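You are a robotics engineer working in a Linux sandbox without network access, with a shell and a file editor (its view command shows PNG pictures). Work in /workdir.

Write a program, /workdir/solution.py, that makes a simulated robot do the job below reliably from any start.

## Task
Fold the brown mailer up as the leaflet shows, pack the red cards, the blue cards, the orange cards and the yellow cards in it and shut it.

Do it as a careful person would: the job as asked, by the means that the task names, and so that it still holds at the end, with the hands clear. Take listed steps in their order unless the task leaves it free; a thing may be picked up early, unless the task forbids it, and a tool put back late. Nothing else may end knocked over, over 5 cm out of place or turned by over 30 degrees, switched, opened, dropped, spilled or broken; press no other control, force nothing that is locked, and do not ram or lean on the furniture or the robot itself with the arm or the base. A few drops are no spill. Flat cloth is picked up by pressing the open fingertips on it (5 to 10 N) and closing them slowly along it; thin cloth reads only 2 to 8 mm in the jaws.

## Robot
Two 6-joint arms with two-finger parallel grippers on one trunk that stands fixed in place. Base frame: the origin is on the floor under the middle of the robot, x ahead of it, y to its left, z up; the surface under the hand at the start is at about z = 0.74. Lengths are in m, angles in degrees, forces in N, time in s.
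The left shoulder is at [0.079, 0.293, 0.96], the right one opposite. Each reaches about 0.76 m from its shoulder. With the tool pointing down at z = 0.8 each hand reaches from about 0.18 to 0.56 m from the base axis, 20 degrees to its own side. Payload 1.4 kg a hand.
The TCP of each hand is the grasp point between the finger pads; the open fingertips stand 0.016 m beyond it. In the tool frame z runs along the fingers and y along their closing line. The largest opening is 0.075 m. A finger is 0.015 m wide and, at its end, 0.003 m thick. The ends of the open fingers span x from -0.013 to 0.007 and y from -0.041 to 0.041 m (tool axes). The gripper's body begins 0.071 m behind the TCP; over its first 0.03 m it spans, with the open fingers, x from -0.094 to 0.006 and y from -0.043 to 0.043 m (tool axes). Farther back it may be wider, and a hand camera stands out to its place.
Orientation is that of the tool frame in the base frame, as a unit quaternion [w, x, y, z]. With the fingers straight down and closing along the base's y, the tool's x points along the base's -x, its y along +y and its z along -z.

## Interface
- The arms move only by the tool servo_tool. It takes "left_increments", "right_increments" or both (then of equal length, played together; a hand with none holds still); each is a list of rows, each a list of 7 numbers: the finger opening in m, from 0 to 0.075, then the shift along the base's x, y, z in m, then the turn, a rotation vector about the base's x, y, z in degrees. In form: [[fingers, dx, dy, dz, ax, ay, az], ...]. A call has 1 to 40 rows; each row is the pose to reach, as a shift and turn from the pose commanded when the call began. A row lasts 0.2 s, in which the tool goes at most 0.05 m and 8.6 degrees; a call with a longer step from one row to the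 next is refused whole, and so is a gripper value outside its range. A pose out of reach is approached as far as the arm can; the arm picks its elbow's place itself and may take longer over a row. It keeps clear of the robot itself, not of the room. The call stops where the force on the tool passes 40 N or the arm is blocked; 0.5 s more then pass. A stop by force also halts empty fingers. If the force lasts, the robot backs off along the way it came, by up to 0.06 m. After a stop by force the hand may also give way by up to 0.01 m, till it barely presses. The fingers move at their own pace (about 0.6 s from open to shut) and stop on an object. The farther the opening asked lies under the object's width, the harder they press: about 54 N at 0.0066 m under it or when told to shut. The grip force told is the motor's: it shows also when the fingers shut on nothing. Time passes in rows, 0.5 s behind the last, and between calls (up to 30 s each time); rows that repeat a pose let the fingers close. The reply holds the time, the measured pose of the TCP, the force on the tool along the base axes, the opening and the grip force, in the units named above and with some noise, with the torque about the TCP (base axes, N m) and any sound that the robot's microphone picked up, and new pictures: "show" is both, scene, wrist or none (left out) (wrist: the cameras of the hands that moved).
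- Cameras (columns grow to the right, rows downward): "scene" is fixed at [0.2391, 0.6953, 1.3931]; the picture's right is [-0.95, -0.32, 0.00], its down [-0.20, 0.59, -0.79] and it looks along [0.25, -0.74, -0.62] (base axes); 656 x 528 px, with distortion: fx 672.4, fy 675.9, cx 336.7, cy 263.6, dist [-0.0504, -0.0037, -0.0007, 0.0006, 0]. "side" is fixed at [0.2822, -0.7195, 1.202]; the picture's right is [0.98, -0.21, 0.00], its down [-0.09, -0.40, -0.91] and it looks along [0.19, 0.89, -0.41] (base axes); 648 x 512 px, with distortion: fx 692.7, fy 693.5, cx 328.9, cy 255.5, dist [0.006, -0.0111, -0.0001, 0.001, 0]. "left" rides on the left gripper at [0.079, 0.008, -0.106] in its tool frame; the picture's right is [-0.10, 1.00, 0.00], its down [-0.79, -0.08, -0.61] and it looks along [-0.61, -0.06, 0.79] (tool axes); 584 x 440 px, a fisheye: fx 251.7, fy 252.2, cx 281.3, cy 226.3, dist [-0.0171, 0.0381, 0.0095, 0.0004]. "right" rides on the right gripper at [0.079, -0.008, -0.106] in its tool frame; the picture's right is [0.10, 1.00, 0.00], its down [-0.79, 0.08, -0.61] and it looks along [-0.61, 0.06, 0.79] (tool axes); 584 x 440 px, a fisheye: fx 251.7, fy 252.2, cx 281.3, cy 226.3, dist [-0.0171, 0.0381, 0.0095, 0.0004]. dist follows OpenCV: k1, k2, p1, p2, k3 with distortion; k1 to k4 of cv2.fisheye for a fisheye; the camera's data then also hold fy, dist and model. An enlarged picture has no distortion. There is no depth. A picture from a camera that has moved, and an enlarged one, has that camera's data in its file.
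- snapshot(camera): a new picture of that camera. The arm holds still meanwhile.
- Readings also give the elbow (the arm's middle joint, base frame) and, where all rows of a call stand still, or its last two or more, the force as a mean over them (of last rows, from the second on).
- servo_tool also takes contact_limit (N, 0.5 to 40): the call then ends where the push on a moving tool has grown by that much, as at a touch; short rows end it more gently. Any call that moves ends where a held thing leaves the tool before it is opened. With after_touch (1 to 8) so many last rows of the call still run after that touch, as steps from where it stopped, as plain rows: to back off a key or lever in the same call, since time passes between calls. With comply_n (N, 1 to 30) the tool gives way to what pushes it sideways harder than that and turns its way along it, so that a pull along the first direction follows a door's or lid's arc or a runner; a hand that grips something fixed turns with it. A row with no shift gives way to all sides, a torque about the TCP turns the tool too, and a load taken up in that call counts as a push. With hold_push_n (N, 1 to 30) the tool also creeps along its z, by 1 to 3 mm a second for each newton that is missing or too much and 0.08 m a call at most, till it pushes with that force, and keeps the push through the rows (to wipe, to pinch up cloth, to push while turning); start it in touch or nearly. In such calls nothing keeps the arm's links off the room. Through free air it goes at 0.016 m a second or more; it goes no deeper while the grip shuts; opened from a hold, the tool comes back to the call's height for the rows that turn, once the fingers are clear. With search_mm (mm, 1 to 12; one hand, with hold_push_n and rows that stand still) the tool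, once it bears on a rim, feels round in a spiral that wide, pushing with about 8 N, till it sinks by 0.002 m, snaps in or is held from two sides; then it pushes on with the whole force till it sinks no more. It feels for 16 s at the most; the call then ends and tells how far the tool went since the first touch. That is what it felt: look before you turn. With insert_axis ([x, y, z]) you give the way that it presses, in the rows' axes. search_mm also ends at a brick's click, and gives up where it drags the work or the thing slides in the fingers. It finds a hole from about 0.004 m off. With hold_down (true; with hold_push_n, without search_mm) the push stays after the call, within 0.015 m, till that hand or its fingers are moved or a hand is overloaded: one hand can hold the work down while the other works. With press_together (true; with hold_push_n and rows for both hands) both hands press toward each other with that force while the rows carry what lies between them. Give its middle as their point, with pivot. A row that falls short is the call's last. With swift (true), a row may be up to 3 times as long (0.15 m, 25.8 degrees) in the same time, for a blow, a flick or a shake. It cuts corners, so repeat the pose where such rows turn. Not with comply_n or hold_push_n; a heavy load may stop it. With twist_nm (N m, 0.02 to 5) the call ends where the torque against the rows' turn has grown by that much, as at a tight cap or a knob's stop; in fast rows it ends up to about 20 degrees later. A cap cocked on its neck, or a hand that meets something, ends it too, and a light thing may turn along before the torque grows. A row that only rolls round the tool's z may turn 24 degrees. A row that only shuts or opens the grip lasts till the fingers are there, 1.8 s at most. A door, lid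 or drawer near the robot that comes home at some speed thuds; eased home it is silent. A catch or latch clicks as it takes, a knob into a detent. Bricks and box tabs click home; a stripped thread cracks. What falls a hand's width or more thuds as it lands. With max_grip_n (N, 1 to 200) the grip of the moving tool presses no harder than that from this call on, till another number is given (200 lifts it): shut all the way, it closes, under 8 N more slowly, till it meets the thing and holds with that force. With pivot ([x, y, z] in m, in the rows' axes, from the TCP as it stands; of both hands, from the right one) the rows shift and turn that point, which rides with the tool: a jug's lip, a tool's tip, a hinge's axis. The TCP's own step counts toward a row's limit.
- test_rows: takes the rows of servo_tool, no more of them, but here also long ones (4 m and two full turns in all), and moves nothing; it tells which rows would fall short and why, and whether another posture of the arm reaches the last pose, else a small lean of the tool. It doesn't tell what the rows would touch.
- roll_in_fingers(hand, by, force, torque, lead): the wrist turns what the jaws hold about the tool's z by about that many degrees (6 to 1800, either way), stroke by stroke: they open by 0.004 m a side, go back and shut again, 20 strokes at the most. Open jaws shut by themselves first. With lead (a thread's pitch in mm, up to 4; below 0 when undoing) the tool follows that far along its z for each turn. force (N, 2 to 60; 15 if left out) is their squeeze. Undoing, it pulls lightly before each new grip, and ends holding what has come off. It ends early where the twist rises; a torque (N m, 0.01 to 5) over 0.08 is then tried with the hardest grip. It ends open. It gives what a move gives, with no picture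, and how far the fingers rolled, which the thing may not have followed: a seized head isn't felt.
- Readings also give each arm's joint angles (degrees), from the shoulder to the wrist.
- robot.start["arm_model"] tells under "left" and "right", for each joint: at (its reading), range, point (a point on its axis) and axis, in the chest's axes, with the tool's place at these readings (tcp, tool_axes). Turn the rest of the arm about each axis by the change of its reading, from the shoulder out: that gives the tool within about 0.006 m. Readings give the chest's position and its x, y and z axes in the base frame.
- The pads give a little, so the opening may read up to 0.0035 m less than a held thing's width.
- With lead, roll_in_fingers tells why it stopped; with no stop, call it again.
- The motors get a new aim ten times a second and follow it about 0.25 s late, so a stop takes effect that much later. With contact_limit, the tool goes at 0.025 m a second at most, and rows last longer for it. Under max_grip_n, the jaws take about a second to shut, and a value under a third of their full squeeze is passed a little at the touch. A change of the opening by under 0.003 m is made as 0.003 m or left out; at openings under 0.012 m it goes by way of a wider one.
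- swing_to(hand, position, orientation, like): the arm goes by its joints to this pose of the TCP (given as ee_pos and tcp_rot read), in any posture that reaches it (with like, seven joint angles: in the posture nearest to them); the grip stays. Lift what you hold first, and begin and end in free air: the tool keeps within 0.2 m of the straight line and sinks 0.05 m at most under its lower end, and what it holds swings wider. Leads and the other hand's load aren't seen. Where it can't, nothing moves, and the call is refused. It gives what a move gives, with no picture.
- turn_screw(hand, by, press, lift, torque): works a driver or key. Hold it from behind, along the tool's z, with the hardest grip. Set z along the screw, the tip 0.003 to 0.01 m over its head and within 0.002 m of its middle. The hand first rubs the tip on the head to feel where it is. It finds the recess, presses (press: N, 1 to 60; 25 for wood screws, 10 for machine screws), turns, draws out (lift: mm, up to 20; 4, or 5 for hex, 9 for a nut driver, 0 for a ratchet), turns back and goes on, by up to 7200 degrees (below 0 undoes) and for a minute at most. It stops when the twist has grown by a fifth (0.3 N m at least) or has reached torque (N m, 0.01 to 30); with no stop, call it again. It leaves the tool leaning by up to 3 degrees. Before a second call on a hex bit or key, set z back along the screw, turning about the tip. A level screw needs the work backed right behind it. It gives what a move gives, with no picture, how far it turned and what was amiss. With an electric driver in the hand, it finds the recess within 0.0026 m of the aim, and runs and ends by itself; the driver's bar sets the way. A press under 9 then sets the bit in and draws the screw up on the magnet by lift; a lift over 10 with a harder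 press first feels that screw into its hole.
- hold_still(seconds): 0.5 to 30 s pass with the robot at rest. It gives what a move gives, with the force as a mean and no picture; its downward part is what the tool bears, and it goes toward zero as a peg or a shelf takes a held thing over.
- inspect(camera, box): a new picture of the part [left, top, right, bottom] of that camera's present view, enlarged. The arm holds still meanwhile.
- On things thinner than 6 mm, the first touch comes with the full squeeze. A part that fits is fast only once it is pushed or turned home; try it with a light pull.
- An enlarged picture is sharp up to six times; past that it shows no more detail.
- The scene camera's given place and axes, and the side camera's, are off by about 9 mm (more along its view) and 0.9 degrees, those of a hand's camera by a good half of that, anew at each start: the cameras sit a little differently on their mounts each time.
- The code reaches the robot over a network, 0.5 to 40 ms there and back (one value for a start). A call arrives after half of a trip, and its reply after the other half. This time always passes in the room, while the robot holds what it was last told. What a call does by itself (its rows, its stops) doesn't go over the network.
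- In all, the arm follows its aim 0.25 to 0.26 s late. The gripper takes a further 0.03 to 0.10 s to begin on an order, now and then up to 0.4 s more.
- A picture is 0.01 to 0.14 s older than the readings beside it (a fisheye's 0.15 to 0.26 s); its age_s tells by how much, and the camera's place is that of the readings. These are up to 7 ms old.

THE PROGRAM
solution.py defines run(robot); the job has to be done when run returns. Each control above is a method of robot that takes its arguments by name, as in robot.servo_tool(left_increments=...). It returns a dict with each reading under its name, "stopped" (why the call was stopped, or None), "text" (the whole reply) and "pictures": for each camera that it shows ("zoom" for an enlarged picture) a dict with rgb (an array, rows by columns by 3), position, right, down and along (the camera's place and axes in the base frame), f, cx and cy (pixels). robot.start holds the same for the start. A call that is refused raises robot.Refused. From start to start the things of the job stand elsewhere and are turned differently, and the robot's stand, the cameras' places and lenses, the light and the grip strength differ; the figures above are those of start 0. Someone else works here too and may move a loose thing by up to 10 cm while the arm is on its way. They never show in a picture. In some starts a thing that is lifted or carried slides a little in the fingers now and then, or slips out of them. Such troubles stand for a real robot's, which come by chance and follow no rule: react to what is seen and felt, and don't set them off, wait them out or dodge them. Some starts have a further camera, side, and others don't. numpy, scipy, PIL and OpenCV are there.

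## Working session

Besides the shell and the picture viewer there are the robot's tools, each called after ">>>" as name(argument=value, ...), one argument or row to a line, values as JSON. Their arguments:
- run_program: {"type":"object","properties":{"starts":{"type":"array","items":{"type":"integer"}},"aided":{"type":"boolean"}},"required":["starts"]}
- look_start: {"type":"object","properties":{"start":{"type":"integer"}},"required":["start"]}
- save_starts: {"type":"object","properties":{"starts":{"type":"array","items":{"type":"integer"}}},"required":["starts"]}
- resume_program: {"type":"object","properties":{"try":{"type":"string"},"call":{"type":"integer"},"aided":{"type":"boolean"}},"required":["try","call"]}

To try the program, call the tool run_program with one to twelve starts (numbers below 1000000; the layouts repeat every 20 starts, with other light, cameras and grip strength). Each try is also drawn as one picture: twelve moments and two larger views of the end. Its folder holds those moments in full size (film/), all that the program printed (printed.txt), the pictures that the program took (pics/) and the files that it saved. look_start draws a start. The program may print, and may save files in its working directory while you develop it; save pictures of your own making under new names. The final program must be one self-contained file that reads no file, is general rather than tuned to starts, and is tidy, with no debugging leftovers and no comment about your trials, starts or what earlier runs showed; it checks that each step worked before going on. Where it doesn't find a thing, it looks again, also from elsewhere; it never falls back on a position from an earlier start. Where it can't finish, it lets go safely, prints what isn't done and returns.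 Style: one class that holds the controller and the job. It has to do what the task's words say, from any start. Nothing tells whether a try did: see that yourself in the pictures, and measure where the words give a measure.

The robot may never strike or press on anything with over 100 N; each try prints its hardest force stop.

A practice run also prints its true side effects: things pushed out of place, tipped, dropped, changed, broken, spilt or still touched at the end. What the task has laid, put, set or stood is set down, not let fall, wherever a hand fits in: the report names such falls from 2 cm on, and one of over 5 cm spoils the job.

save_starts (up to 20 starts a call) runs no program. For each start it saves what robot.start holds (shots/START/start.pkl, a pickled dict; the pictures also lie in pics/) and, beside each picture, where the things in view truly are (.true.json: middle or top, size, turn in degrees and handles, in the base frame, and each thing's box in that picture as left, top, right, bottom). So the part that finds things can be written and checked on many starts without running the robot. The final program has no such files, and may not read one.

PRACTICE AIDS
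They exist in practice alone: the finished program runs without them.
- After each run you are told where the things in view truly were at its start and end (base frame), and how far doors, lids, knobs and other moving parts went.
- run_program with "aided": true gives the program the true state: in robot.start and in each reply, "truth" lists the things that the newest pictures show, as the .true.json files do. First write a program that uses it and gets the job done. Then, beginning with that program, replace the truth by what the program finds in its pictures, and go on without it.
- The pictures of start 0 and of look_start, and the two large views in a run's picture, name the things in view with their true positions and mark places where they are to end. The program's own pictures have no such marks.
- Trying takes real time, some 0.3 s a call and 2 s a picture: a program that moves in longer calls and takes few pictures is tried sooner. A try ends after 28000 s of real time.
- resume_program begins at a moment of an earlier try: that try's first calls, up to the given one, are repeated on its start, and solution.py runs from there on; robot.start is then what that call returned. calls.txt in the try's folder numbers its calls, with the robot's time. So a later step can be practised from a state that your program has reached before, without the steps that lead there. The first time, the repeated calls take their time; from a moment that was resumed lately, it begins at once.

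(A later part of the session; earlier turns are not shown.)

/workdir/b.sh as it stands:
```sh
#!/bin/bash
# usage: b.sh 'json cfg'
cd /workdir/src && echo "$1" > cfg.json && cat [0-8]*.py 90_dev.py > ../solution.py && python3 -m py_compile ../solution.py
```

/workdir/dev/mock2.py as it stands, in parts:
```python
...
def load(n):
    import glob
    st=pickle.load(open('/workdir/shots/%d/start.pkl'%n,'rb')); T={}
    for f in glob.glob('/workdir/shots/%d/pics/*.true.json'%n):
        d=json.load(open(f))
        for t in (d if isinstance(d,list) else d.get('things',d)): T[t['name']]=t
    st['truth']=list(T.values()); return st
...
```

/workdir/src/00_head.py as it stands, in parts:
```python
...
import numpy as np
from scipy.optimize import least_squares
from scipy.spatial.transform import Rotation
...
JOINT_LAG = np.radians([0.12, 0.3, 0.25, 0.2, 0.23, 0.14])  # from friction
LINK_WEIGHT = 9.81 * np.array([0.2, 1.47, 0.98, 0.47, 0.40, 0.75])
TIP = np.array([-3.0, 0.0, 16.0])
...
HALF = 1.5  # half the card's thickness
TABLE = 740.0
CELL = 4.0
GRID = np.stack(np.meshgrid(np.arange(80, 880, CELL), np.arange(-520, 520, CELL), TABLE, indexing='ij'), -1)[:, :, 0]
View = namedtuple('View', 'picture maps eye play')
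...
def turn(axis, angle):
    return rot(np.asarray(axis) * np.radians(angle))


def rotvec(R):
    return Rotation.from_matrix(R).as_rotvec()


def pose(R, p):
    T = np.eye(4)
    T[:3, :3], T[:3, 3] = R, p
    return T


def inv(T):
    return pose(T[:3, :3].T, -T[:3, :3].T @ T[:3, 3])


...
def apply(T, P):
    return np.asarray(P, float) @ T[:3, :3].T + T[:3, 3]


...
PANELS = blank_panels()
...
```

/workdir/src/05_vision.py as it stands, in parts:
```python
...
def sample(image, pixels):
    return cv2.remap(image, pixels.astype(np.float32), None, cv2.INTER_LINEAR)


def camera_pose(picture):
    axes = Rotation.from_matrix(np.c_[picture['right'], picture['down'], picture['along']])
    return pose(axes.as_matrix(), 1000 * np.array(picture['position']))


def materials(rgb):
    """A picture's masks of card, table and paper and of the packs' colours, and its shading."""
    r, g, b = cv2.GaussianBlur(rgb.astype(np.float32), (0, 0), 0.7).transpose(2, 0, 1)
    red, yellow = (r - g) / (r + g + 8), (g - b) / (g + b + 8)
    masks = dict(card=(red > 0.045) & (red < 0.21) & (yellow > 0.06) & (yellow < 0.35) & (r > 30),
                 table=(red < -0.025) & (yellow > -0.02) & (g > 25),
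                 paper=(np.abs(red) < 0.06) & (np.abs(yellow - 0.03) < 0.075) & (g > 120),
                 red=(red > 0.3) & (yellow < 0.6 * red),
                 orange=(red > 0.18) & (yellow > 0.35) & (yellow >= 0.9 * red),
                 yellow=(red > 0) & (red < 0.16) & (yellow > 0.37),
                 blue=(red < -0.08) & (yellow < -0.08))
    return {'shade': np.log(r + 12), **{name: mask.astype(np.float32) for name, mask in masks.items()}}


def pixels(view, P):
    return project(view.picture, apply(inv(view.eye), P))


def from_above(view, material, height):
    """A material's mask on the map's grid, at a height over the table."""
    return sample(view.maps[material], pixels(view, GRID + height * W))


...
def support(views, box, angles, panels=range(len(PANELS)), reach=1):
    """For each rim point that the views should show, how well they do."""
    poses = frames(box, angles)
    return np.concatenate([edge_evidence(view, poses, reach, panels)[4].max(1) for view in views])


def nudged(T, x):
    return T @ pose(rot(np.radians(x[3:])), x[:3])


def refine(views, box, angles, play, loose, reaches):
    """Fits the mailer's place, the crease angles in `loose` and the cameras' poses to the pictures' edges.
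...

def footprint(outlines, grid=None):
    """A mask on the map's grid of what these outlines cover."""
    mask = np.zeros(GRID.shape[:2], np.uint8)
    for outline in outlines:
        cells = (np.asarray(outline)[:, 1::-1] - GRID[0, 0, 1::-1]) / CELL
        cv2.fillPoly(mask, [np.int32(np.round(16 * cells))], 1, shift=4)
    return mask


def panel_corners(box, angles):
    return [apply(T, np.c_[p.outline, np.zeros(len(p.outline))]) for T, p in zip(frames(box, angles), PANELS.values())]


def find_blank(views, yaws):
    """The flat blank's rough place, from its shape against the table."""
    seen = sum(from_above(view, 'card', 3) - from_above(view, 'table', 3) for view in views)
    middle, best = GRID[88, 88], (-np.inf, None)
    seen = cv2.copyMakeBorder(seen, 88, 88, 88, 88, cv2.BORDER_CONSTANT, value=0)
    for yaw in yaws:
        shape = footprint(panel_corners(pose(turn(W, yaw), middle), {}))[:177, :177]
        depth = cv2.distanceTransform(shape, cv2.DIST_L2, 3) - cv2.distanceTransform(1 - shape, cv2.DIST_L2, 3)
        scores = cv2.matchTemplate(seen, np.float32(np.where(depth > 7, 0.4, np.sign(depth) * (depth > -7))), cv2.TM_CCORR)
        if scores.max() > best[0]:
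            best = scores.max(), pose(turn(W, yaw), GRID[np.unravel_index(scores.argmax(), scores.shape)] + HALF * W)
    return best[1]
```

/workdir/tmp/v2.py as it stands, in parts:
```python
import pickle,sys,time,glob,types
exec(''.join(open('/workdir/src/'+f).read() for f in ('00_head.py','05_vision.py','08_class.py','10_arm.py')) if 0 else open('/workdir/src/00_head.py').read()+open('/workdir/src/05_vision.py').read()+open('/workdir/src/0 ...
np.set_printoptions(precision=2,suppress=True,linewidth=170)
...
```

View /workdir/tmp/m1.png

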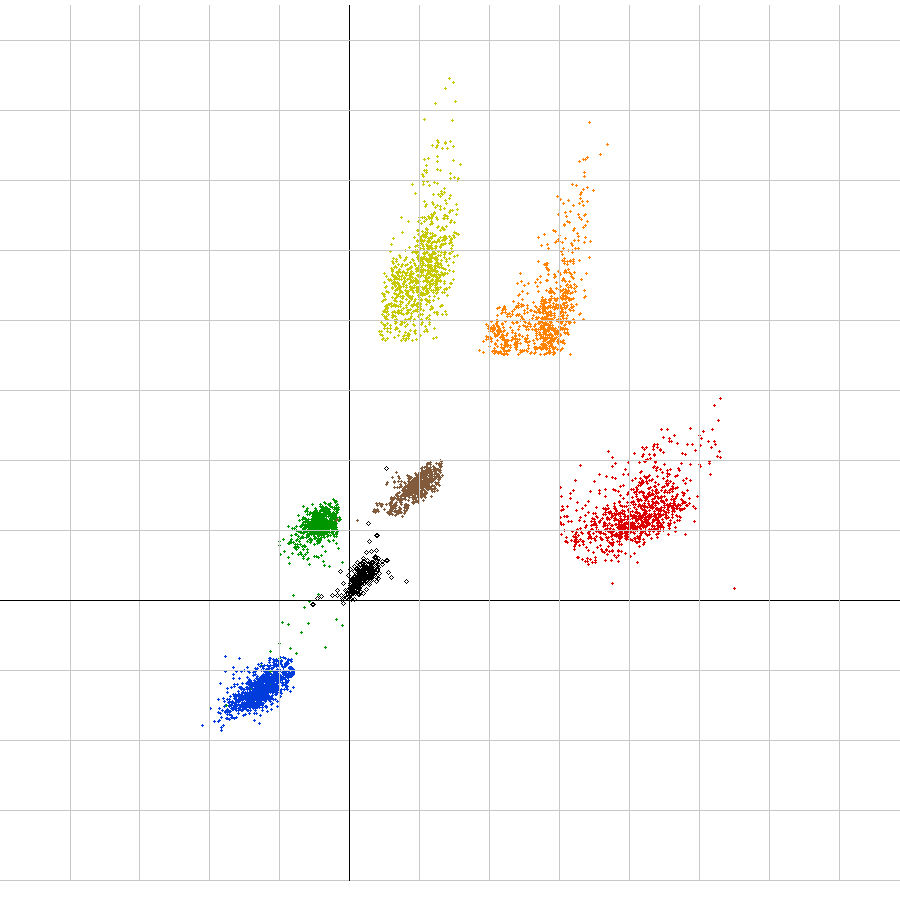

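```bash
cd /workdir; python3 - <<'E'
import re
p='/workdir/src/05_vision.py'; s=open(p).read()
a=s.index("    masks = dict(card"); b=s.index("def pixels(")
s=s[:a]+'''    orange = (red > np.where(r > 170, 0.18, 0.24)) & (yellow > 0.85 * red) & (yellow > 0.25)
    masks = dict(card=(red > 0.03) & (red < 0.24) & (yellow > 0.09) & (yellow < 0.22 + 0.9 * red) & (r > 25) & ~orange,
                 table=(red < 0.01) & (yellow > 0.02) & (yellow - red > 0.09) & (g > 25),
                 paper=(np.abs(red - 0.02) < 0.05) & (np.abs(yellow - 0.03) < 0.06) & (g > 130),
                 red=(red > 0.24) & (yellow < 0.65 * red), orange=orange,
                 yellow=(red > 0) & (red < 0.18) & (yellow > 0.22 + 0.9 * red),
                 blue=(red < -0.05) & (yellow < -0.04))
    return {'shade': np.log(r + 12), **{name: np.uint8(mask) for name, mask in masks.items()}}


'''+s[b:]
s=s.replace("""    return cv2.remap(image, pixels.astype(np.float32), None, cv2.INTER_LINEAR)""","""    return cv2.remap(image, np.float32(pixels), None, cv2.INTER_LINEAR).astype(np.float32)""")
s=s.replace("def footprint(outlines, grid=None):","def footprint(outlines):")
a=s.index("def find_blank")
s=s[:a]+'''def grown(mask, by):
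    """The mask grown by so many mm, or shrunk where that is below zero."""
    if by < 0:
        return ~grown(mask == 0, -by)
    return CELL * cv2.distanceTransform(np.uint8(mask == 0), cv2.DIST_L2, 5) <= by


def find_shape(views, box, angles, turns, within):
    """The mailer's rough place near the given one, from its shape against the table."""
    row, column = np.int32(np.round((box[:2, 3] - GRID[0, 0, :2]) / CELL))
    n = int(within / CELL)
    seen = [np.pad(from_above(view, 'card', 2) - from_above(view, 'table', 2), n) for view in views]
    best = -np.inf, None
    for angle in turns:
        turned, scores = nudged(box, [0, 0, 0, 0, 0, angle]), 0
        for view, image in zip(views, seen):
            eye = view.eye[:3, 3]
            shape = footprint([eye + (P - eye) * (eye[2] - TABLE - 2) / np.maximum(eye[2] - P[:, 2:], 30) for P in panel_corners(turned, angles)])
            template = 0.4 * shape + 0.6 * (shape > grown(shape, -28)) - (grown(shape, 28) > shape)
            scores = scores + cv2.matchTemplate(image, np.float32(template), cv2.TM_CCORR)
        if scores.max() > best[0]:
            shift = CELL * (np.array(np.unravel_index(scores.argmax(), scores.shape)) - n)
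            best = scores.max(), pose(np.eye(3), [*shift, 0]) @ turned
    return best[1]


def family(name):
    """The numbers of a panel and of all that hang on it."""
    return [list(PANELS).index(name)] + [i for child, p in PANELS.items() if p.parent == name for i in family(child)]


def scan_crease(views, box, angles, name, lowest, highest):
    """The angle of a crease at which the pictures show its panels' edges best."""
    tried = np.arange(lowest, highest + 1, 2.5)
    scores = [support(views, box, {**angles, name: a}, family(name), 2).sum() for a in tried]
    return tried[np.argmax(scores - 0.03 * np.abs(tried - angles.get(name, 0)))]


def pack_corners(T):
    return apply(T, PACK * [(x, y, z) for z in (1, -1) for x, y in ((1, 1), (1, -1), (-1, -1), (-1, 1))])


def pack_match(views, colour, T):
    """How many pixels speak for a pack at that pose, less those against it, and how many it covers."""
    score = area = 0
    for view in views:
        hull = cv2.convexHull(np.float32(pixels(view, pack_corners(T))))[:, 0]
        low = np.maximum(np.int32(hull.min(0)) - 2, 0)
        window = np.s_[low[1]:max(0, int(hull[:, 1].max()) + 3), low[0]:max(0, int(hull[:, 0].max()) + 3)]
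        part = {name: np.float32(image[window]) for name, image in view.maps.items()}
        weights = 2 * part[colour] + 0.7 * part['paper'] - sum(part[name] for name in ('table', 'card', *COLOURS))
        if weights.size:
            mask = cv2.fillConvexPoly(np.zeros(weights.shape, np.uint8), np.int32(16 * (hull - low)), 255, cv2.LINE_AA, 4) / 255
            score, area = score + (mask * weights).sum(), area + (mask * (weights != 0)).sum()
    return score, area


def find_pack(views, colour, floor=0.0):
    """The pose of a pack that lies flat at that height over the table, or None."""
    tint, label = (sum(from_above(view, name, floor + 17) for view in views) for name in (colour, 'paper'))
    likely = np.minimum(cv2.GaussianBlur(tint, (0, 0), 4), cv2.GaussianBlur(label, (0, 0), 2.5))
    spot = GRID[np.unravel_index(likely.argmax(), likely.shape)] + (floor + PACK[2]) * W

    def at(x):
        return pose(turn(W, 2 * x[2]), spot + [x[0], x[1], 0])

    fits = [minimize(lambda x: -pack_match(views, colour, at(x))[0], start, method='Nelder-Mead',
                     options=dict(initial_simplex=start + np.r_[np.zeros((1, 3)), 7 * np.eye(3)], xatol=0.2, fatol=2))
            for start in np.outer([0, 30, 60], W)]
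    T = at(min(fits, key=lambda fit: fit.fun).x)
    score, area = pack_match(views, colour, T)
    return T if likely.max() > 0.08 and score > 0.6 * area > 100 else None


'''
open(p,'w').write(s)
p='/workdir/src/00_head.py'; s=open(p).read()
s=s.replace("import least_squares","import least_squares, minimize")
s=s.replace("TABLE = 740.0\n","COLOURS = 'red', 'blue', 'orange', 'yellow'\nPACK = np.array([34, 22.5, 9])  # half of a pack's size\nTABLE = 740.0\n")
s=s.replace("LINK_WEIGHT =","BACKLASH = np.radians([0.12, 0, 0, 0, 0, 0])\nLINK_WEIGHT =")
open(p,'w').write(s)
E
cat > tmp/v6.py <<'E'
import sys,time; sys.argv=['x']; sys.path.insert(0,'/workdir/dev')
from mock2 import *
for n in range(20):
    st=load(n); T={t['name']:t for t in st['truth']}; M=T['brown mailer']; box=pose(turn(W,M['yaw']+90),[*1000*np.array(M['centre'][:2]),741.5]); row=''
    for cam in ('scene','side'):
        p=st['pictures'][cam]; v=View(p,materials(p['rgb']),camera_pose(p),(9,.9)); t0=time.time()
        b=find_shape([v],pose(np.eye(3),[330,0,741.5]),{},np.arange(-45,46,3),220); d=inv(box)@b; row+=' | %s %4.0f %4.0f %3.0f:'%(cam,d[0,3],d[1,3],np.degrees(rotvec(d[:3,:3])[2]))
        _,_,(v,)=refine([v],box,{},(.1,.1,.1),{},(16,12,8,6,4,3,2,2))
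        for c in COLOURS:
            P=find_pack([v],c); t=T.get(c+' cards')
            if P is None or not t: row+='    --   '; continue
            row+=' %4.1f/%4.1f'%(np.linalg.norm(P[:2,3]-1000*np.array(t['centre'][:2])),(np.degrees(rotvec(P[:3,:3])[2])-t['yaw'])%180-90)
    print('%2d'%n,row,'%.1fs'%(time.time()-t0))
E
./b.sh "$(cat src/cfg.json)"; python3 tmp/v6.py
```

```text
 0  | scene  -15  -13  -2:  2.6/ 0.0 12.5/89.0    --     1.1/ 0.6 | side    3  -12   1:  2.8/-9.1  1.7/ 1.2    --     1.3/-1.0 0.4s
 1  | scene    9   -1  -1:    --     1.9/-1.1    --     1.6/ 1.1 | side    2   -7  -1:  0.9/-1.3    --       --       --    0.4s
 2  | scene   24    6   1:  2.8/-2.4  3.3/-4.5    --     3.8/-0.3 | side   -4  -13   1:  2.3/-4.1  1.6/-0.5    --     1.9/-0.1 0.3s
 3  | scene   25  -16  -1:    --     2.9/ 2.9    --     0.9/-0.2 | side  -14  -25  -1:    --     2.5/ 4.1    --       --    0.3s
 4  | scene  -12    6   0:  0.6/ 0.2  1.3/-0.6    --       --    | side   -9   18   0:  4.8/ 5.3  1.6/ 0.3    --     2.9/-1.1 0.3s
 5  | scene    1  -17  -2:  5.3/ 1.1  3.5/ 0.7    --     3.0/ 0.5 | side   -2    3   1:  1.9/ 0.3  2.3/ 0.6    --     2.7/ 1.3 0.3s
 6  | scene    8  -21   0:    --     1.1/ 0.6    --       --    | side   -9   -1   0:  2.1/ 3.5  2.1/ 1.6    --       --    0.3s
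 7  | scene   -3   21   0:  1.2/-10.4  2.2/-1.0    --       --    | side    6   14   0:  2.9/-1.9    --       --       --    0.3s
 8  | scene   13  -27   1:  3.4/-1.5  3.3/ 1.6    --       --    | side   -3  -24   1:  2.7/ 6.9  2.9/ 1.0    --       --    0.3s
 9  | scene   -8    5   1:  2.9/ 0.1  2.2/-1.9    --     2.3/ 0.4 | side   20   19  -5:  7.5/ 1.0  2.2/-1.5    --       --    0.3s
10  | scene    5   10   1:  2.3/ 1.5  2.1/ 1.5    --     1.3/ 0.6 | side    8  -22   1:  2.7/-9.1  3.1/-2.7    --       --    0.3s
11  | scene    6    5   3:  3.2/ 2.5  2.8/ 0.2    --       --    | side    3   10   0:  7.1/ 5.6  2.6/-2.3    --       --    0.3s
12  | scene  -20    1  -1:  2.9/-2.5  3.2/-0.8    --     2.5/ 0.4 | side    1    5  -1:    --     1.3/-1.2    --       --    0.3s
13  | scene   -3   -6   1:  0.4/-5.6  0.9/-1.4    --    122.5/48.7 | side  -15   11   1:  3.8/-2.7  2.0/ 1.2    --     3.7/-3.0 0.3s
14  | scene   27   16   1:  2.0/-0.9  1.4/-1.0    --     0.7/ 1.0 | side  -13   28   1:  3.0/ 5.7  1.2/ 4.6    --       --    0.3s
15  | scene  -15  -18  -1:  2.8/-0.7  1.7/ 0.3    --     1.5/ 0.3 | side    4   11  -1:  2.6/ 0.5  0.4/ 0.6    --       --    0.3s
16  | scene   23   -2  -1:    --     0.8/-1.0    --     1.1/-0.0 | side    8  -14  -1:  3.0/ 1.3  1.3/ 3.1    --     1.8/-1.2 0.3s
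17  | scene   11   17  -1:  2.2/-3.3  3.1/ 0.2    --       --    | side   -0  -26  -1:  1.9/-12.8  4.9/ 4.4    --       --    0.3s
18  | scene   27   15   1:  3.9/-2.3  3.6/ 0.9    --     2.0/ 0.9 | side   -1   -5   1:    --     1.0/-0.5    --     1.3/-0.4 0.3s
19  | scene   -9   -8  -1:  2.2/-5.4  1.7/ 0.9    --       --    | side   -5   33  -1:  3.4/ 9.4  5.3/ 0.4 69.6/32.2    --    0.3s
```

```bash
cd /workdir && ls && wc -l src/* && cat b.sh && cat src/cfg.json && cat src/00_head.py src/08_class.py
```

```text
__pycache__
b.sh
dev
mk.sh
pics
runs
shots
solution.py
src
start0
tmp
  152 src/00_head.py
  247 src/05_vision.py
    4 src/08_class.py
  180 src/10_arm.py
  424 src/30_fold.py
   96 src/90_dev.py
    1 src/cfg.json
   24 src/x1.txt
 1128 total
#!/bin/bash
# usage: b.sh 'json cfg'
cd /workdir/src && echo "$1" > cfg.json && cat [0-8]*.py 90_dev.py > ../solution.py && python3 -m py_compile ../solution.py
{"resume":["070_start14","side2"],"before":["exec(open(\"/workdir/tmp/built.txt\").read())","j.angles[\"flap\"]=85"],"steps":["j.carry_box(LEFT,pose(turn(W,-22),[395,10,741.5]))","j.raise_lid(RIGHT)","j.locate()","j.hold_wall(LEFT)","j.locate()","j.bend_lid(RIGHT)","j.locate()","@bent","j.shut_lid(RIGHT)"]}
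"""Folds a roll-end mailer, packs four packs of cards in it and shuts it.

Lengths are in mm and angles in degrees, except joint angles (radians). The mailer's frame has its
origin in the middle of the base panel, u toward the lid, v to the left and w up.
"""
import re
from collections import namedtuple

import cv2
import numpy as np
from scipy.optimize import least_squares, minimize
from scipy.spatial.transform import Rotation

LEFT, RIGHT = 1, -1
HAND = {LEFT: 'left', RIGHT: 'right'}
JOINTS = [0, 1, 3, 4, 5, 6]
U, V, W = np.eye(3)

SERVO_GIVE = np.radians([0.72, 0.72, 0.72, 5.3, 5.3, 5.3])  # per N m
DRIVE_GIVE = np.radians([0.0, 0.04, 0.14, 0.5, 0.5, 0.5])  # per N m, unseen by the encoders
JOINT_LAG = np.radians([0.12, 0.3, 0.25, 0.2, 0.23, 0.14])  # from friction
BACKLASH = np.radians([0.12, 0, 0, 0, 0, 0])
LINK_WEIGHT = 9.81 * np.array([0.2, 1.47, 0.98, 0.47, 0.40, 0.75])
TIP = np.array([-3.0, 0.0, 16.0])
CORNER = np.array([3.0, 0.0, 16.0])  # of the fingertip, on the camera's side
HALF = 1.5  # half the card's thickness
COLOURS = 'red', 'blue', 'orange', 'yellow'
PACK = np.array([34, 22.5, 9])  # half of a pack's size
TABLE = 740.0
CELL = 4.0
GRID = np.stack(np.meshgrid(np.arange(80, 880, CELL), np.arange(-520, 520, CELL), TABLE, indexing='ij'), -1)[:, :, 0]

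View = namedtuple('View', 'picture maps eye play')
Way = namedtuple('Way', 'pose grip push at', defaults=[np.zeros(3), TIP])
Panel = namedtuple('Panel', 'parent axis point outline')


def sin(a):
    return np.sin(np.radians(a))


def cos(a):
    return np.cos(np.radians(a))


def unit(v):
    return np.asarray(v, float) / np.linalg.norm(v)


def rot(v):
    return cv2.Rodrigues(np.asarray(v, float))[0]


def turn(axis, angle):
    return rot(np.asarray(axis) * np.radians(angle))


def rotvec(R):
    return Rotation.from_matrix(R).as_rotvec()


def pose(R, p):
    T = np.eye(4)
    T[:3, :3], T[:3, 3] = R, p
    return T


def inv(T):
    return pose(T[:3, :3].T, -T[:3, :3].T @ T[:3, 3])


def hinge(axis, point, radians):
    R = rot(np.asarray(axis) * radians)
    return pose(R, point - R @ point)


def apply(T, P):
    return np.asarray(P, float) @ T[:3, :3].T + T[:3, 3]


def blend(A, B, t):
    R = rot(t * rotvec(B[:3, :3] @ A[:3, :3].T)) @ A[:3, :3]
    return pose(R, A[:3, 3] + t * (B[:3, 3] - A[:3, 3]))


def lean(side, out=0.0, ahead=0.0, swing=0.0):
    """Fingers down and camera toward the robot; the wrist then leans `out` to its side, the fingers
    point `ahead`, and the camera swings outward about the upright."""
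    return turn(W, -side * swing) @ turn(U, -side * out) @ turn(V, 180 - ahead)


def inside(outline, P):
    x, y = P[:, 0, None], P[:, 1, None]
    a, b = outline, np.roll(outline, -1, 0)
    cross = (b[:, 0] - a[:, 0]) * (y - a[:, 1]) / (b[:, 1] - a[:, 1] + 1e-12) + a[:, 0]
    return (((a[:, 1] > y) != (b[:, 1] > y)) & (x < cross)).sum(1) % 2 == 1


def finger_points(grip, which=(1, -1)):
    """Points on the fingers' faces, in the tool's frame."""
    h = np.r_[np.arange(0, 40, 1.0), np.arange(40, 79, 3.0)][:, None]
    back = np.interp(h, [0, 48, 60, 66], [-9, -50, -72, -92])
    x = back + (3.5 - back) * np.linspace(0, 1, 7)
    thick = np.interp(h, [0, 26, 65], [2.5, 7, 23])
    faces = [np.broadcast_arrays(x, k * (grip / 2 + t), TIP[2] - h) for k in which for t in (0, thick)]
    return np.concatenate([np.stack(f, -1).reshape(-1, 3) for f in faces])


def blank_panels():
    panels = {}

    def add(name, parent, axis, point, outline):
        panels[name] = Panel(parent, axis, np.array(point, float), np.array(outline, float))

    def mirror(points):
        return [(u, -v) for u, v in points][::-1]

    notch = [(-121.7 + 11 * cos(a), 11 * sin(a)) for a in np.linspace(90, -90, 7)]
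    corner = [(278 + 20 * cos(a), 57 + 20 * sin(a)) for a in np.linspace(0, 90, 5)] + [(246.6, 77)]
    ear = [(67.3, 90), (120, 90), (117, 126), (104, 148.7), (71, 148.7), (67.3, 145)]
    half = [(61.2, 158.1), (58.5, 213.2), (46, 213.2), (43.5, 216.6), (24, 216.6), (21.5, 213.2)]
    wing = [(124, 82), (240, 82), (224, 130), (177, 130), (160, 122.3), (143, 111), (131, 98)]
    add('base', None, V, (0, 0, 0), [(-64, -93.3), (64, -93.3), (64, 93.3), (-64, 93.3)])
    add('front', 'base', V, (-64, 0, 0), [(-64, -90), (-64, 90), (-121.7, 90)] + notch + [(-121.7, -90)])
    add('back', 'base', -V, (64, 0, 0), [(64, -90), (122.3, -90), (122.3, 90), (64, 90)])
    add('lid', 'back', -V, (122.3, 0, 0), [(122.3, -82), (246.6, -82), (246.6, 82), (122.3, 82)])
    add('flap', 'lid', -V, (246.6, 0, 0), mirror(corner) + corner)
    for s in HAND:
        for name, parent, v, outline in (
                ('back ear', 'back', 90, ear),
                ('front ear', 'front', 90, [(-u, v) for u, v in ear][::-1]),
                ('outer', 'base', 93.3, [(-65.5, 93.3), (65.5, 93.3), (65.5, 151.3), (-65.5, 151.3)]),
                ('top', ('outer', s), 151.3, [(-61.5, 151.3), (61.5, 151.3), (61.2, 158.1), (-61.2, 158.1)]),
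                ('inner', ('top', s), 158.1, half + [(-u, v) for u, v in half][::-1]),
                ('wing', 'lid', 82, wing)):
            add((name, s), parent, s * U, (0, s * v, 0), outline if s > 0 else mirror(outline))
    return panels


PANELS = blank_panels()
SLOTS = [np.array([(a * 20.5, b * 83.7), (a * 47, b * 83.7), (a * 47, b * 88.3), (a * 20.5, b * 88.3)])
         for a in (1, -1) for b in (1, -1)]


def panel_poses(angles):
    """Where each panel's flat coordinates lie in the mailer's frame, for these crease angles."""
    poses = {None: np.eye(4)}
    for name, p in PANELS.items():
        poses[name] = poses[p.parent] @ hinge(p.axis, p.point, np.radians(angles.get(name, 0)))
    return poses


class Setback(Exception):
    """A step did not work and trying again did not help."""
```

```bash
cd /workdir && cat src/05_vision.py
```

```text
def rim(outline, step=5):
    """Points along an outline, and the outward direction at each."""
    points, normals = [], []
    for a, b in zip(outline, np.roll(outline, -1, 0)):
        count = max(1, round(np.linalg.norm(b - a) / step))
        normal = unit([b[1] - a[1], a[0] - b[0]])
        points += [a + (b - a) * (i + 0.5) / count for i in range(count)]
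        normals += [-normal if inside(outline, ((a + b) / 2 + normal)[None])[0] else normal] * count
    return np.c_[points, np.zeros(len(points))], np.c_[normals, np.zeros(len(points))]


RIM, RIM_OUT = map(np.concatenate, zip(*(rim(p.outline) for p in PANELS.values())))
RIM_PANEL = np.concatenate([[i] * len(rim(p.outline)[0]) for i, p in enumerate(PANELS.values())])


def frames(box, angles):
    poses = panel_poses(angles)
    return box @ np.array([poses[name] for name in PANELS])


def carried(poses, P):
    return np.einsum('nij,nj->ni', poses[:, :3, :3], P) + poses[:, :3, 3]


def first_hit(poses, eye, P, own):
    """How far behind each point the ray from the eye meets a panel other than the point's own."""
    behind = np.full(len(P), np.inf)
    for i, (T, panel) in enumerate(zip(poses, PANELS.values())):
        e, Q = apply(inv(T), eye), apply(inv(T), P)
        t = e[2] / (e[2] - Q[:, 2] + 1e-9)
        hit = e + t[:, None] * (Q - e)
        near = np.flatnonzero((own != i) & (t > 0) & (hit[:, :2] > panel.outline.min(0)).all(1) & (hit[:, :2] < panel.outline.max(0)).all(1))
        near = near[inside(panel.outline, hit[near])]
        behind[near] = np.minimum(behind[near], (t[near] - 1) * np.linalg.norm(Q[near] - e, axis=1))
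    return behind


def visible_rim(poses, eye, panels):
    """Of these panels' faces toward the eye, the rim points that show: their numbers and flat coordinates."""
    index = np.flatnonzero(np.isin(RIM_PANEL, panels))
    own = RIM_PANEL[index]
    T = poses[own]
    facing = ((eye - carried(T, RIM[index])) * T[:, :3, 2]).sum(1) / np.linalg.norm(eye - carried(T, RIM[index]), axis=1)
    flat = RIM[index] + HALF * np.sign(facing)[:, None] * W
    shows = (np.abs(facing) > 0.15) & (first_hit(poses, eye, carried(T, flat - 3.5 * RIM_OUT[index]), own) > 0)
    for beyond in (1, 3):
        shows &= first_hit(poses, eye, carried(T, RIM[index] + beyond * RIM_OUT[index]), own) > 2.5
    return index[shows], flat[shows]


def project(picture, P):
    """The pixels of points in the camera's frame."""
    fisheye = picture.get('model') == 'fisheye'
    radius = np.hypot(P[..., 0], P[..., 1]) + 1e-9
    angle = np.minimum(np.arctan2(radius, P[..., 2]), 1.4 if fisheye else 0.85)
    t = angle if fisheye else np.tan(angle)
    t = t * np.polyval([*list(picture.get('dist', []))[:4 if fisheye else 2][::-1], 1], t * t)
    focal = picture['f'], picture.get('fy', picture['f'])
    return P[..., :2] * (t / radius)[..., None] * focal + (picture['cx'], picture['cy'])


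def sample(image, pixels):
    return cv2.remap(image, np.float32(pixels), None, cv2.INTER_LINEAR).astype(np.float32)


def camera_pose(picture):
    axes = Rotation.from_matrix(np.c_[picture['right'], picture['down'], picture['along']])
    return pose(axes.as_matrix(), 1000 * np.array(picture['position']))


def materials(rgb):
    """A picture's masks of card, table and paper and of the packs' colours, and its shading."""
    r, g, b = cv2.GaussianBlur(rgb.astype(np.float32), (0, 0), 0.7).transpose(2, 0, 1)
    red, yellow = (r - g) / (r + g + 8), (g - b) / (g + b + 8)
    orange = (red > np.where(r > 170, 0.18, 0.24)) & (yellow > 0.85 * red) & (yellow > 0.25)
    masks = dict(card=(red > 0.03) & (red < 0.24) & (yellow > 0.09) & (yellow < 0.22 + 0.9 * red) & (r > 25) & ~orange,
                 table=(red < 0.01) & (yellow > 0.02) & (yellow - red > 0.09) & (g > 25),
                 paper=(np.abs(red - 0.02) < 0.05) & (np.abs(yellow - 0.03) < 0.06) & (g > 130),
                 red=(red > 0.24) & (yellow < 0.65 * red), orange=orange,
                 yellow=(red > 0) & (red < 0.18) & (yellow > 0.22 + 0.9 * red),
                 blue=(red < -0.05) & (yellow < -0.04))
    return {'shade': np.log(r + 12), **{name: np.uint8(mask) for name, mask in masks.items()}}


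def pixels(view, P):
    return project(view.picture, apply(inv(view.eye), P))


def from_above(view, material, height):
    """A material's mask on the map's grid, at a height over the table."""
    return sample(view.maps[material], pixels(view, GRID + height * W))


def edge_evidence(view, poses, reach, panels=range(len(PANELS))):
    """Searches the picture across each visible rim point for the end of a plain card face. Gives the
    points' numbers and flat coordinates, their pixels and normals, and the evidence in half pixels."""
    index, flat = visible_rim(poses, view.eye[:3, 3], panels)
    T, out = poses[RIM_PANEL[index]], RIM_OUT[index]
    at, along, beyond = (pixels(view, carried(T, flat + d)) for d in (0, np.cross(out, W), out))
    normal = (along - at)[:, ::-1] * (1, -1)
    normal *= (np.sign((normal * (beyond - at)).sum(1)) / (np.linalg.norm(normal, axis=1) + 1e-9))[:, None]
    lines = at[:, None] + np.arange(-reach - 7, reach + 1.1, 0.5)[:, None] * normal[:, None]
    if not len(at):
        return index, flat, at, normal, np.zeros((0, 4 * reach + 1))
    shade, card, table = (sample(view.maps[name], lines) for name in ('shade', 'card', 'table'))
    step = np.abs(shade[:, 4:] - shade[:, :-4])
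    rough = np.max([step[:, i:i - 12] for i in range(7)], 0)
    evidence = np.tanh(np.maximum(0, step[:, 12:] - 1.2 * rough - 0.02) / 0.2)
    return index, flat, at, normal, (evidence - 0.3) * card[:, 8:-8] - 0.5 * table[:, 8:-8]


def support(views, box, angles, panels=range(len(PANELS)), reach=1):
    """For each rim point that the views should show, how well they do."""
    poses = frames(box, angles)
    return np.concatenate([edge_evidence(view, poses, reach, panels)[4].max(1) for view in views])


def nudged(T, x):
    return T @ pose(rot(np.radians(x[3:])), x[:3])


def refine(views, box, angles, play, loose, reaches):
    """Fits the mailer's place, the crease angles in `loose` and the cameras' poses to the pictures' edges.
    `play` and `loose` tell how far each may be off; gives all three anew."""
    spread = np.r_[play, list(loose.values()), np.ravel([np.repeat(view.play, 3) for view in views])]
    first = 3 + len(loose)

    def state(x):
        x = x * spread
        return (nudged(box, np.r_[x[:2], 0, 0, 0, x[2]]), {**angles, **{n: angles.get(n, 0) + d for n, d in zip(loose, x[3:])}},
                [view._replace(eye=nudged(view.eye, d)) for view, d in zip(views, x[first:].reshape(-1, 6))])

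    def offsets(x, matches):
        *mailer, seen = state(x)
        poses = frames(*mailer)
        return np.concatenate([((pixels(view, carried(poses[own], flat)) - target) * normal).sum(1)
                               for view, (own, flat, target, normal) in zip(seen, matches)])

    x = np.zeros(len(spread))
    for reach in reaches:
        *mailer, seen = state(x)
        matches = []
        for view in seen:
            index, flat, at, normal, evidence = edge_evidence(view, frames(*mailer), reach)
            shifts = np.linspace(-reach, reach, evidence.shape[1])
            peak = shifts[(evidence - 0.3 * np.abs(shifts) / reach).argmax(1)]
            weights = np.maximum(0, evidence) ** 2 * (np.abs(shifts - peak[:, None]) <= 1.5)
            good = weights.max(1) > 0.01
            target = at[good] + normal[good] * (weights[good] @ shifts / weights[good].sum(1))[:, None]
            matches.append((RIM_PANEL[index[good]], flat[good], target, normal[good]))
        error = offsets(x, matches)
        J = np.array([offsets(x + d, matches) - error for d in 1e-4 * np.eye(len(x))]).T / 1e-4
        step, scale = np.zeros(len(x)), max(0.7, reach / 4)
        for _ in range(6):
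            weights = 0.4 / scale ** 2 / (1 + ((error + J @ step) / scale) ** 2) ** 1.5
            step = -np.linalg.solve(J.T @ (J * weights[:, None]) + np.eye(len(x)), J.T @ (weights * error) + x)
        x += step
    return state(x)


def footprint(outlines):
    """A mask on the map's grid of what these outlines cover."""
    mask = np.zeros(GRID.shape[:2], np.uint8)
    for outline in outlines:
        cells = (np.asarray(outline)[:, 1::-1] - GRID[0, 0, 1::-1]) / CELL
        cv2.fillPoly(mask, [np.int32(np.round(16 * cells))], 1, shift=4)
    return mask


def panel_corners(box, angles):
    return [apply(T, np.c_[p.outline, np.zeros(len(p.outline))]) for T, p in zip(frames(box, angles), PANELS.values())]


def grown(mask, by):
    """The mask grown by so many mm, or shrunk where that is below zero."""
    if by < 0:
        return ~grown(mask == 0, -by)
    return CELL * cv2.distanceTransform(np.uint8(mask == 0), cv2.DIST_L2, 5) <= by


def find_shape(views, box, angles, turns, within):
    """The mailer's rough place near the given one, from its shape against the table."""
    row, column = np.int32(np.round((box[:2, 3] - GRID[0, 0, :2]) / CELL))
    n = int(within / CELL)
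    seen = [np.pad(from_above(view, 'card', 2) - from_above(view, 'table', 2), n) for view in views]
    best = -np.inf, None
    for angle in turns:
        turned, scores = nudged(box, [0, 0, 0, 0, 0, angle]), 0
        for view, image in zip(views, seen):
            eye = view.eye[:3, 3]
            shape = footprint([eye + (P - eye) * (eye[2] - TABLE - 2) / np.maximum(eye[2] - P[:, 2:], 30) for P in panel_corners(turned, angles)])
            template = 0.4 * shape + 0.6 * (shape > grown(shape, -28)) - (grown(shape, 28) > shape)
            scores = scores + cv2.matchTemplate(image, np.float32(template), cv2.TM_CCORR)
        if scores.max() > best[0]:
            shift = CELL * (np.array(np.unravel_index(scores.argmax(), scores.shape)) - n)
            best = scores.max(), pose(np.eye(3), [*shift, 0]) @ turned
    return best[1]


def family(name):
    """The numbers of a panel and of all that hang on it."""
    return [list(PANELS).index(name)] + [i for child, p in PANELS.items() if p.parent == name for i in family(child)]


def scan_crease(views, box, angles, name, lowest, highest):
    """The angle of a crease at which the pictures show its panels' edges best."""
    tried = np.arange(lowest, highest + 1, 2.5)
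    scores = [support(views, box, {**angles, name: a}, family(name), 2).sum() for a in tried]
    return tried[np.argmax(scores - 0.03 * np.abs(tried - angles.get(name, 0)))]


def pack_corners(T):
    return apply(T, PACK * [(x, y, z) for z in (1, -1) for x, y in ((1, 1), (1, -1), (-1, -1), (-1, 1))])


def pack_match(views, colour, T):
    """How many pixels speak for a pack at that pose, less those against it, and how many it covers."""
    score = area = 0
    for view in views:
        hull = cv2.convexHull(np.float32(pixels(view, pack_corners(T))))[:, 0]
        low = np.maximum(np.int32(hull.min(0)) - 2, 0)
        window = np.s_[low[1]:max(0, int(hull[:, 1].max()) + 3), low[0]:max(0, int(hull[:, 0].max()) + 3)]
        part = {name: np.float32(image[window]) for name, image in view.maps.items()}
        weights = 2 * part[colour] + 0.7 * part['paper'] - sum(part[name] for name in ('table', 'card', *COLOURS))
        if weights.size:
            mask = cv2.fillConvexPoly(np.zeros(weights.shape, np.uint8), np.int32(16 * (hull - low)), 255, cv2.LINE_AA, 4) / 255
            score, area = score + (mask * weights).sum(), area + (mask * (weights != 0)).sum()
    return score, area


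def find_pack(views, colour, floor=0.0):
    """The pose of a pack that lies flat at that height over the table, or None."""
    tint, label = (sum(from_above(view, name, floor + 17) for view in views) for name in (colour, 'paper'))
    likely = np.minimum(cv2.GaussianBlur(tint, (0, 0), 4), cv2.GaussianBlur(label, (0, 0), 2.5))
    spot = GRID[np.unravel_index(likely.argmax(), likely.shape)] + (floor + PACK[2]) * W

    def at(x):
        return pose(turn(W, 2 * x[2]), spot + [x[0], x[1], 0])

    fits = [minimize(lambda x: -pack_match(views, colour, at(x))[0], start, method='Nelder-Mead',
                     options=dict(initial_simplex=start + np.r_[np.zeros((1, 3)), 7 * np.eye(3)], xatol=0.2, fatol=2))
            for start in np.outer([0, 30, 60], W)]
    T = at(min(fits, key=lambda fit: fit.fun).x)
    score, area = pack_match(views, colour, T)
    return T if likely.max() > 0.08 and score > 0.6 * area > 100 else None
```

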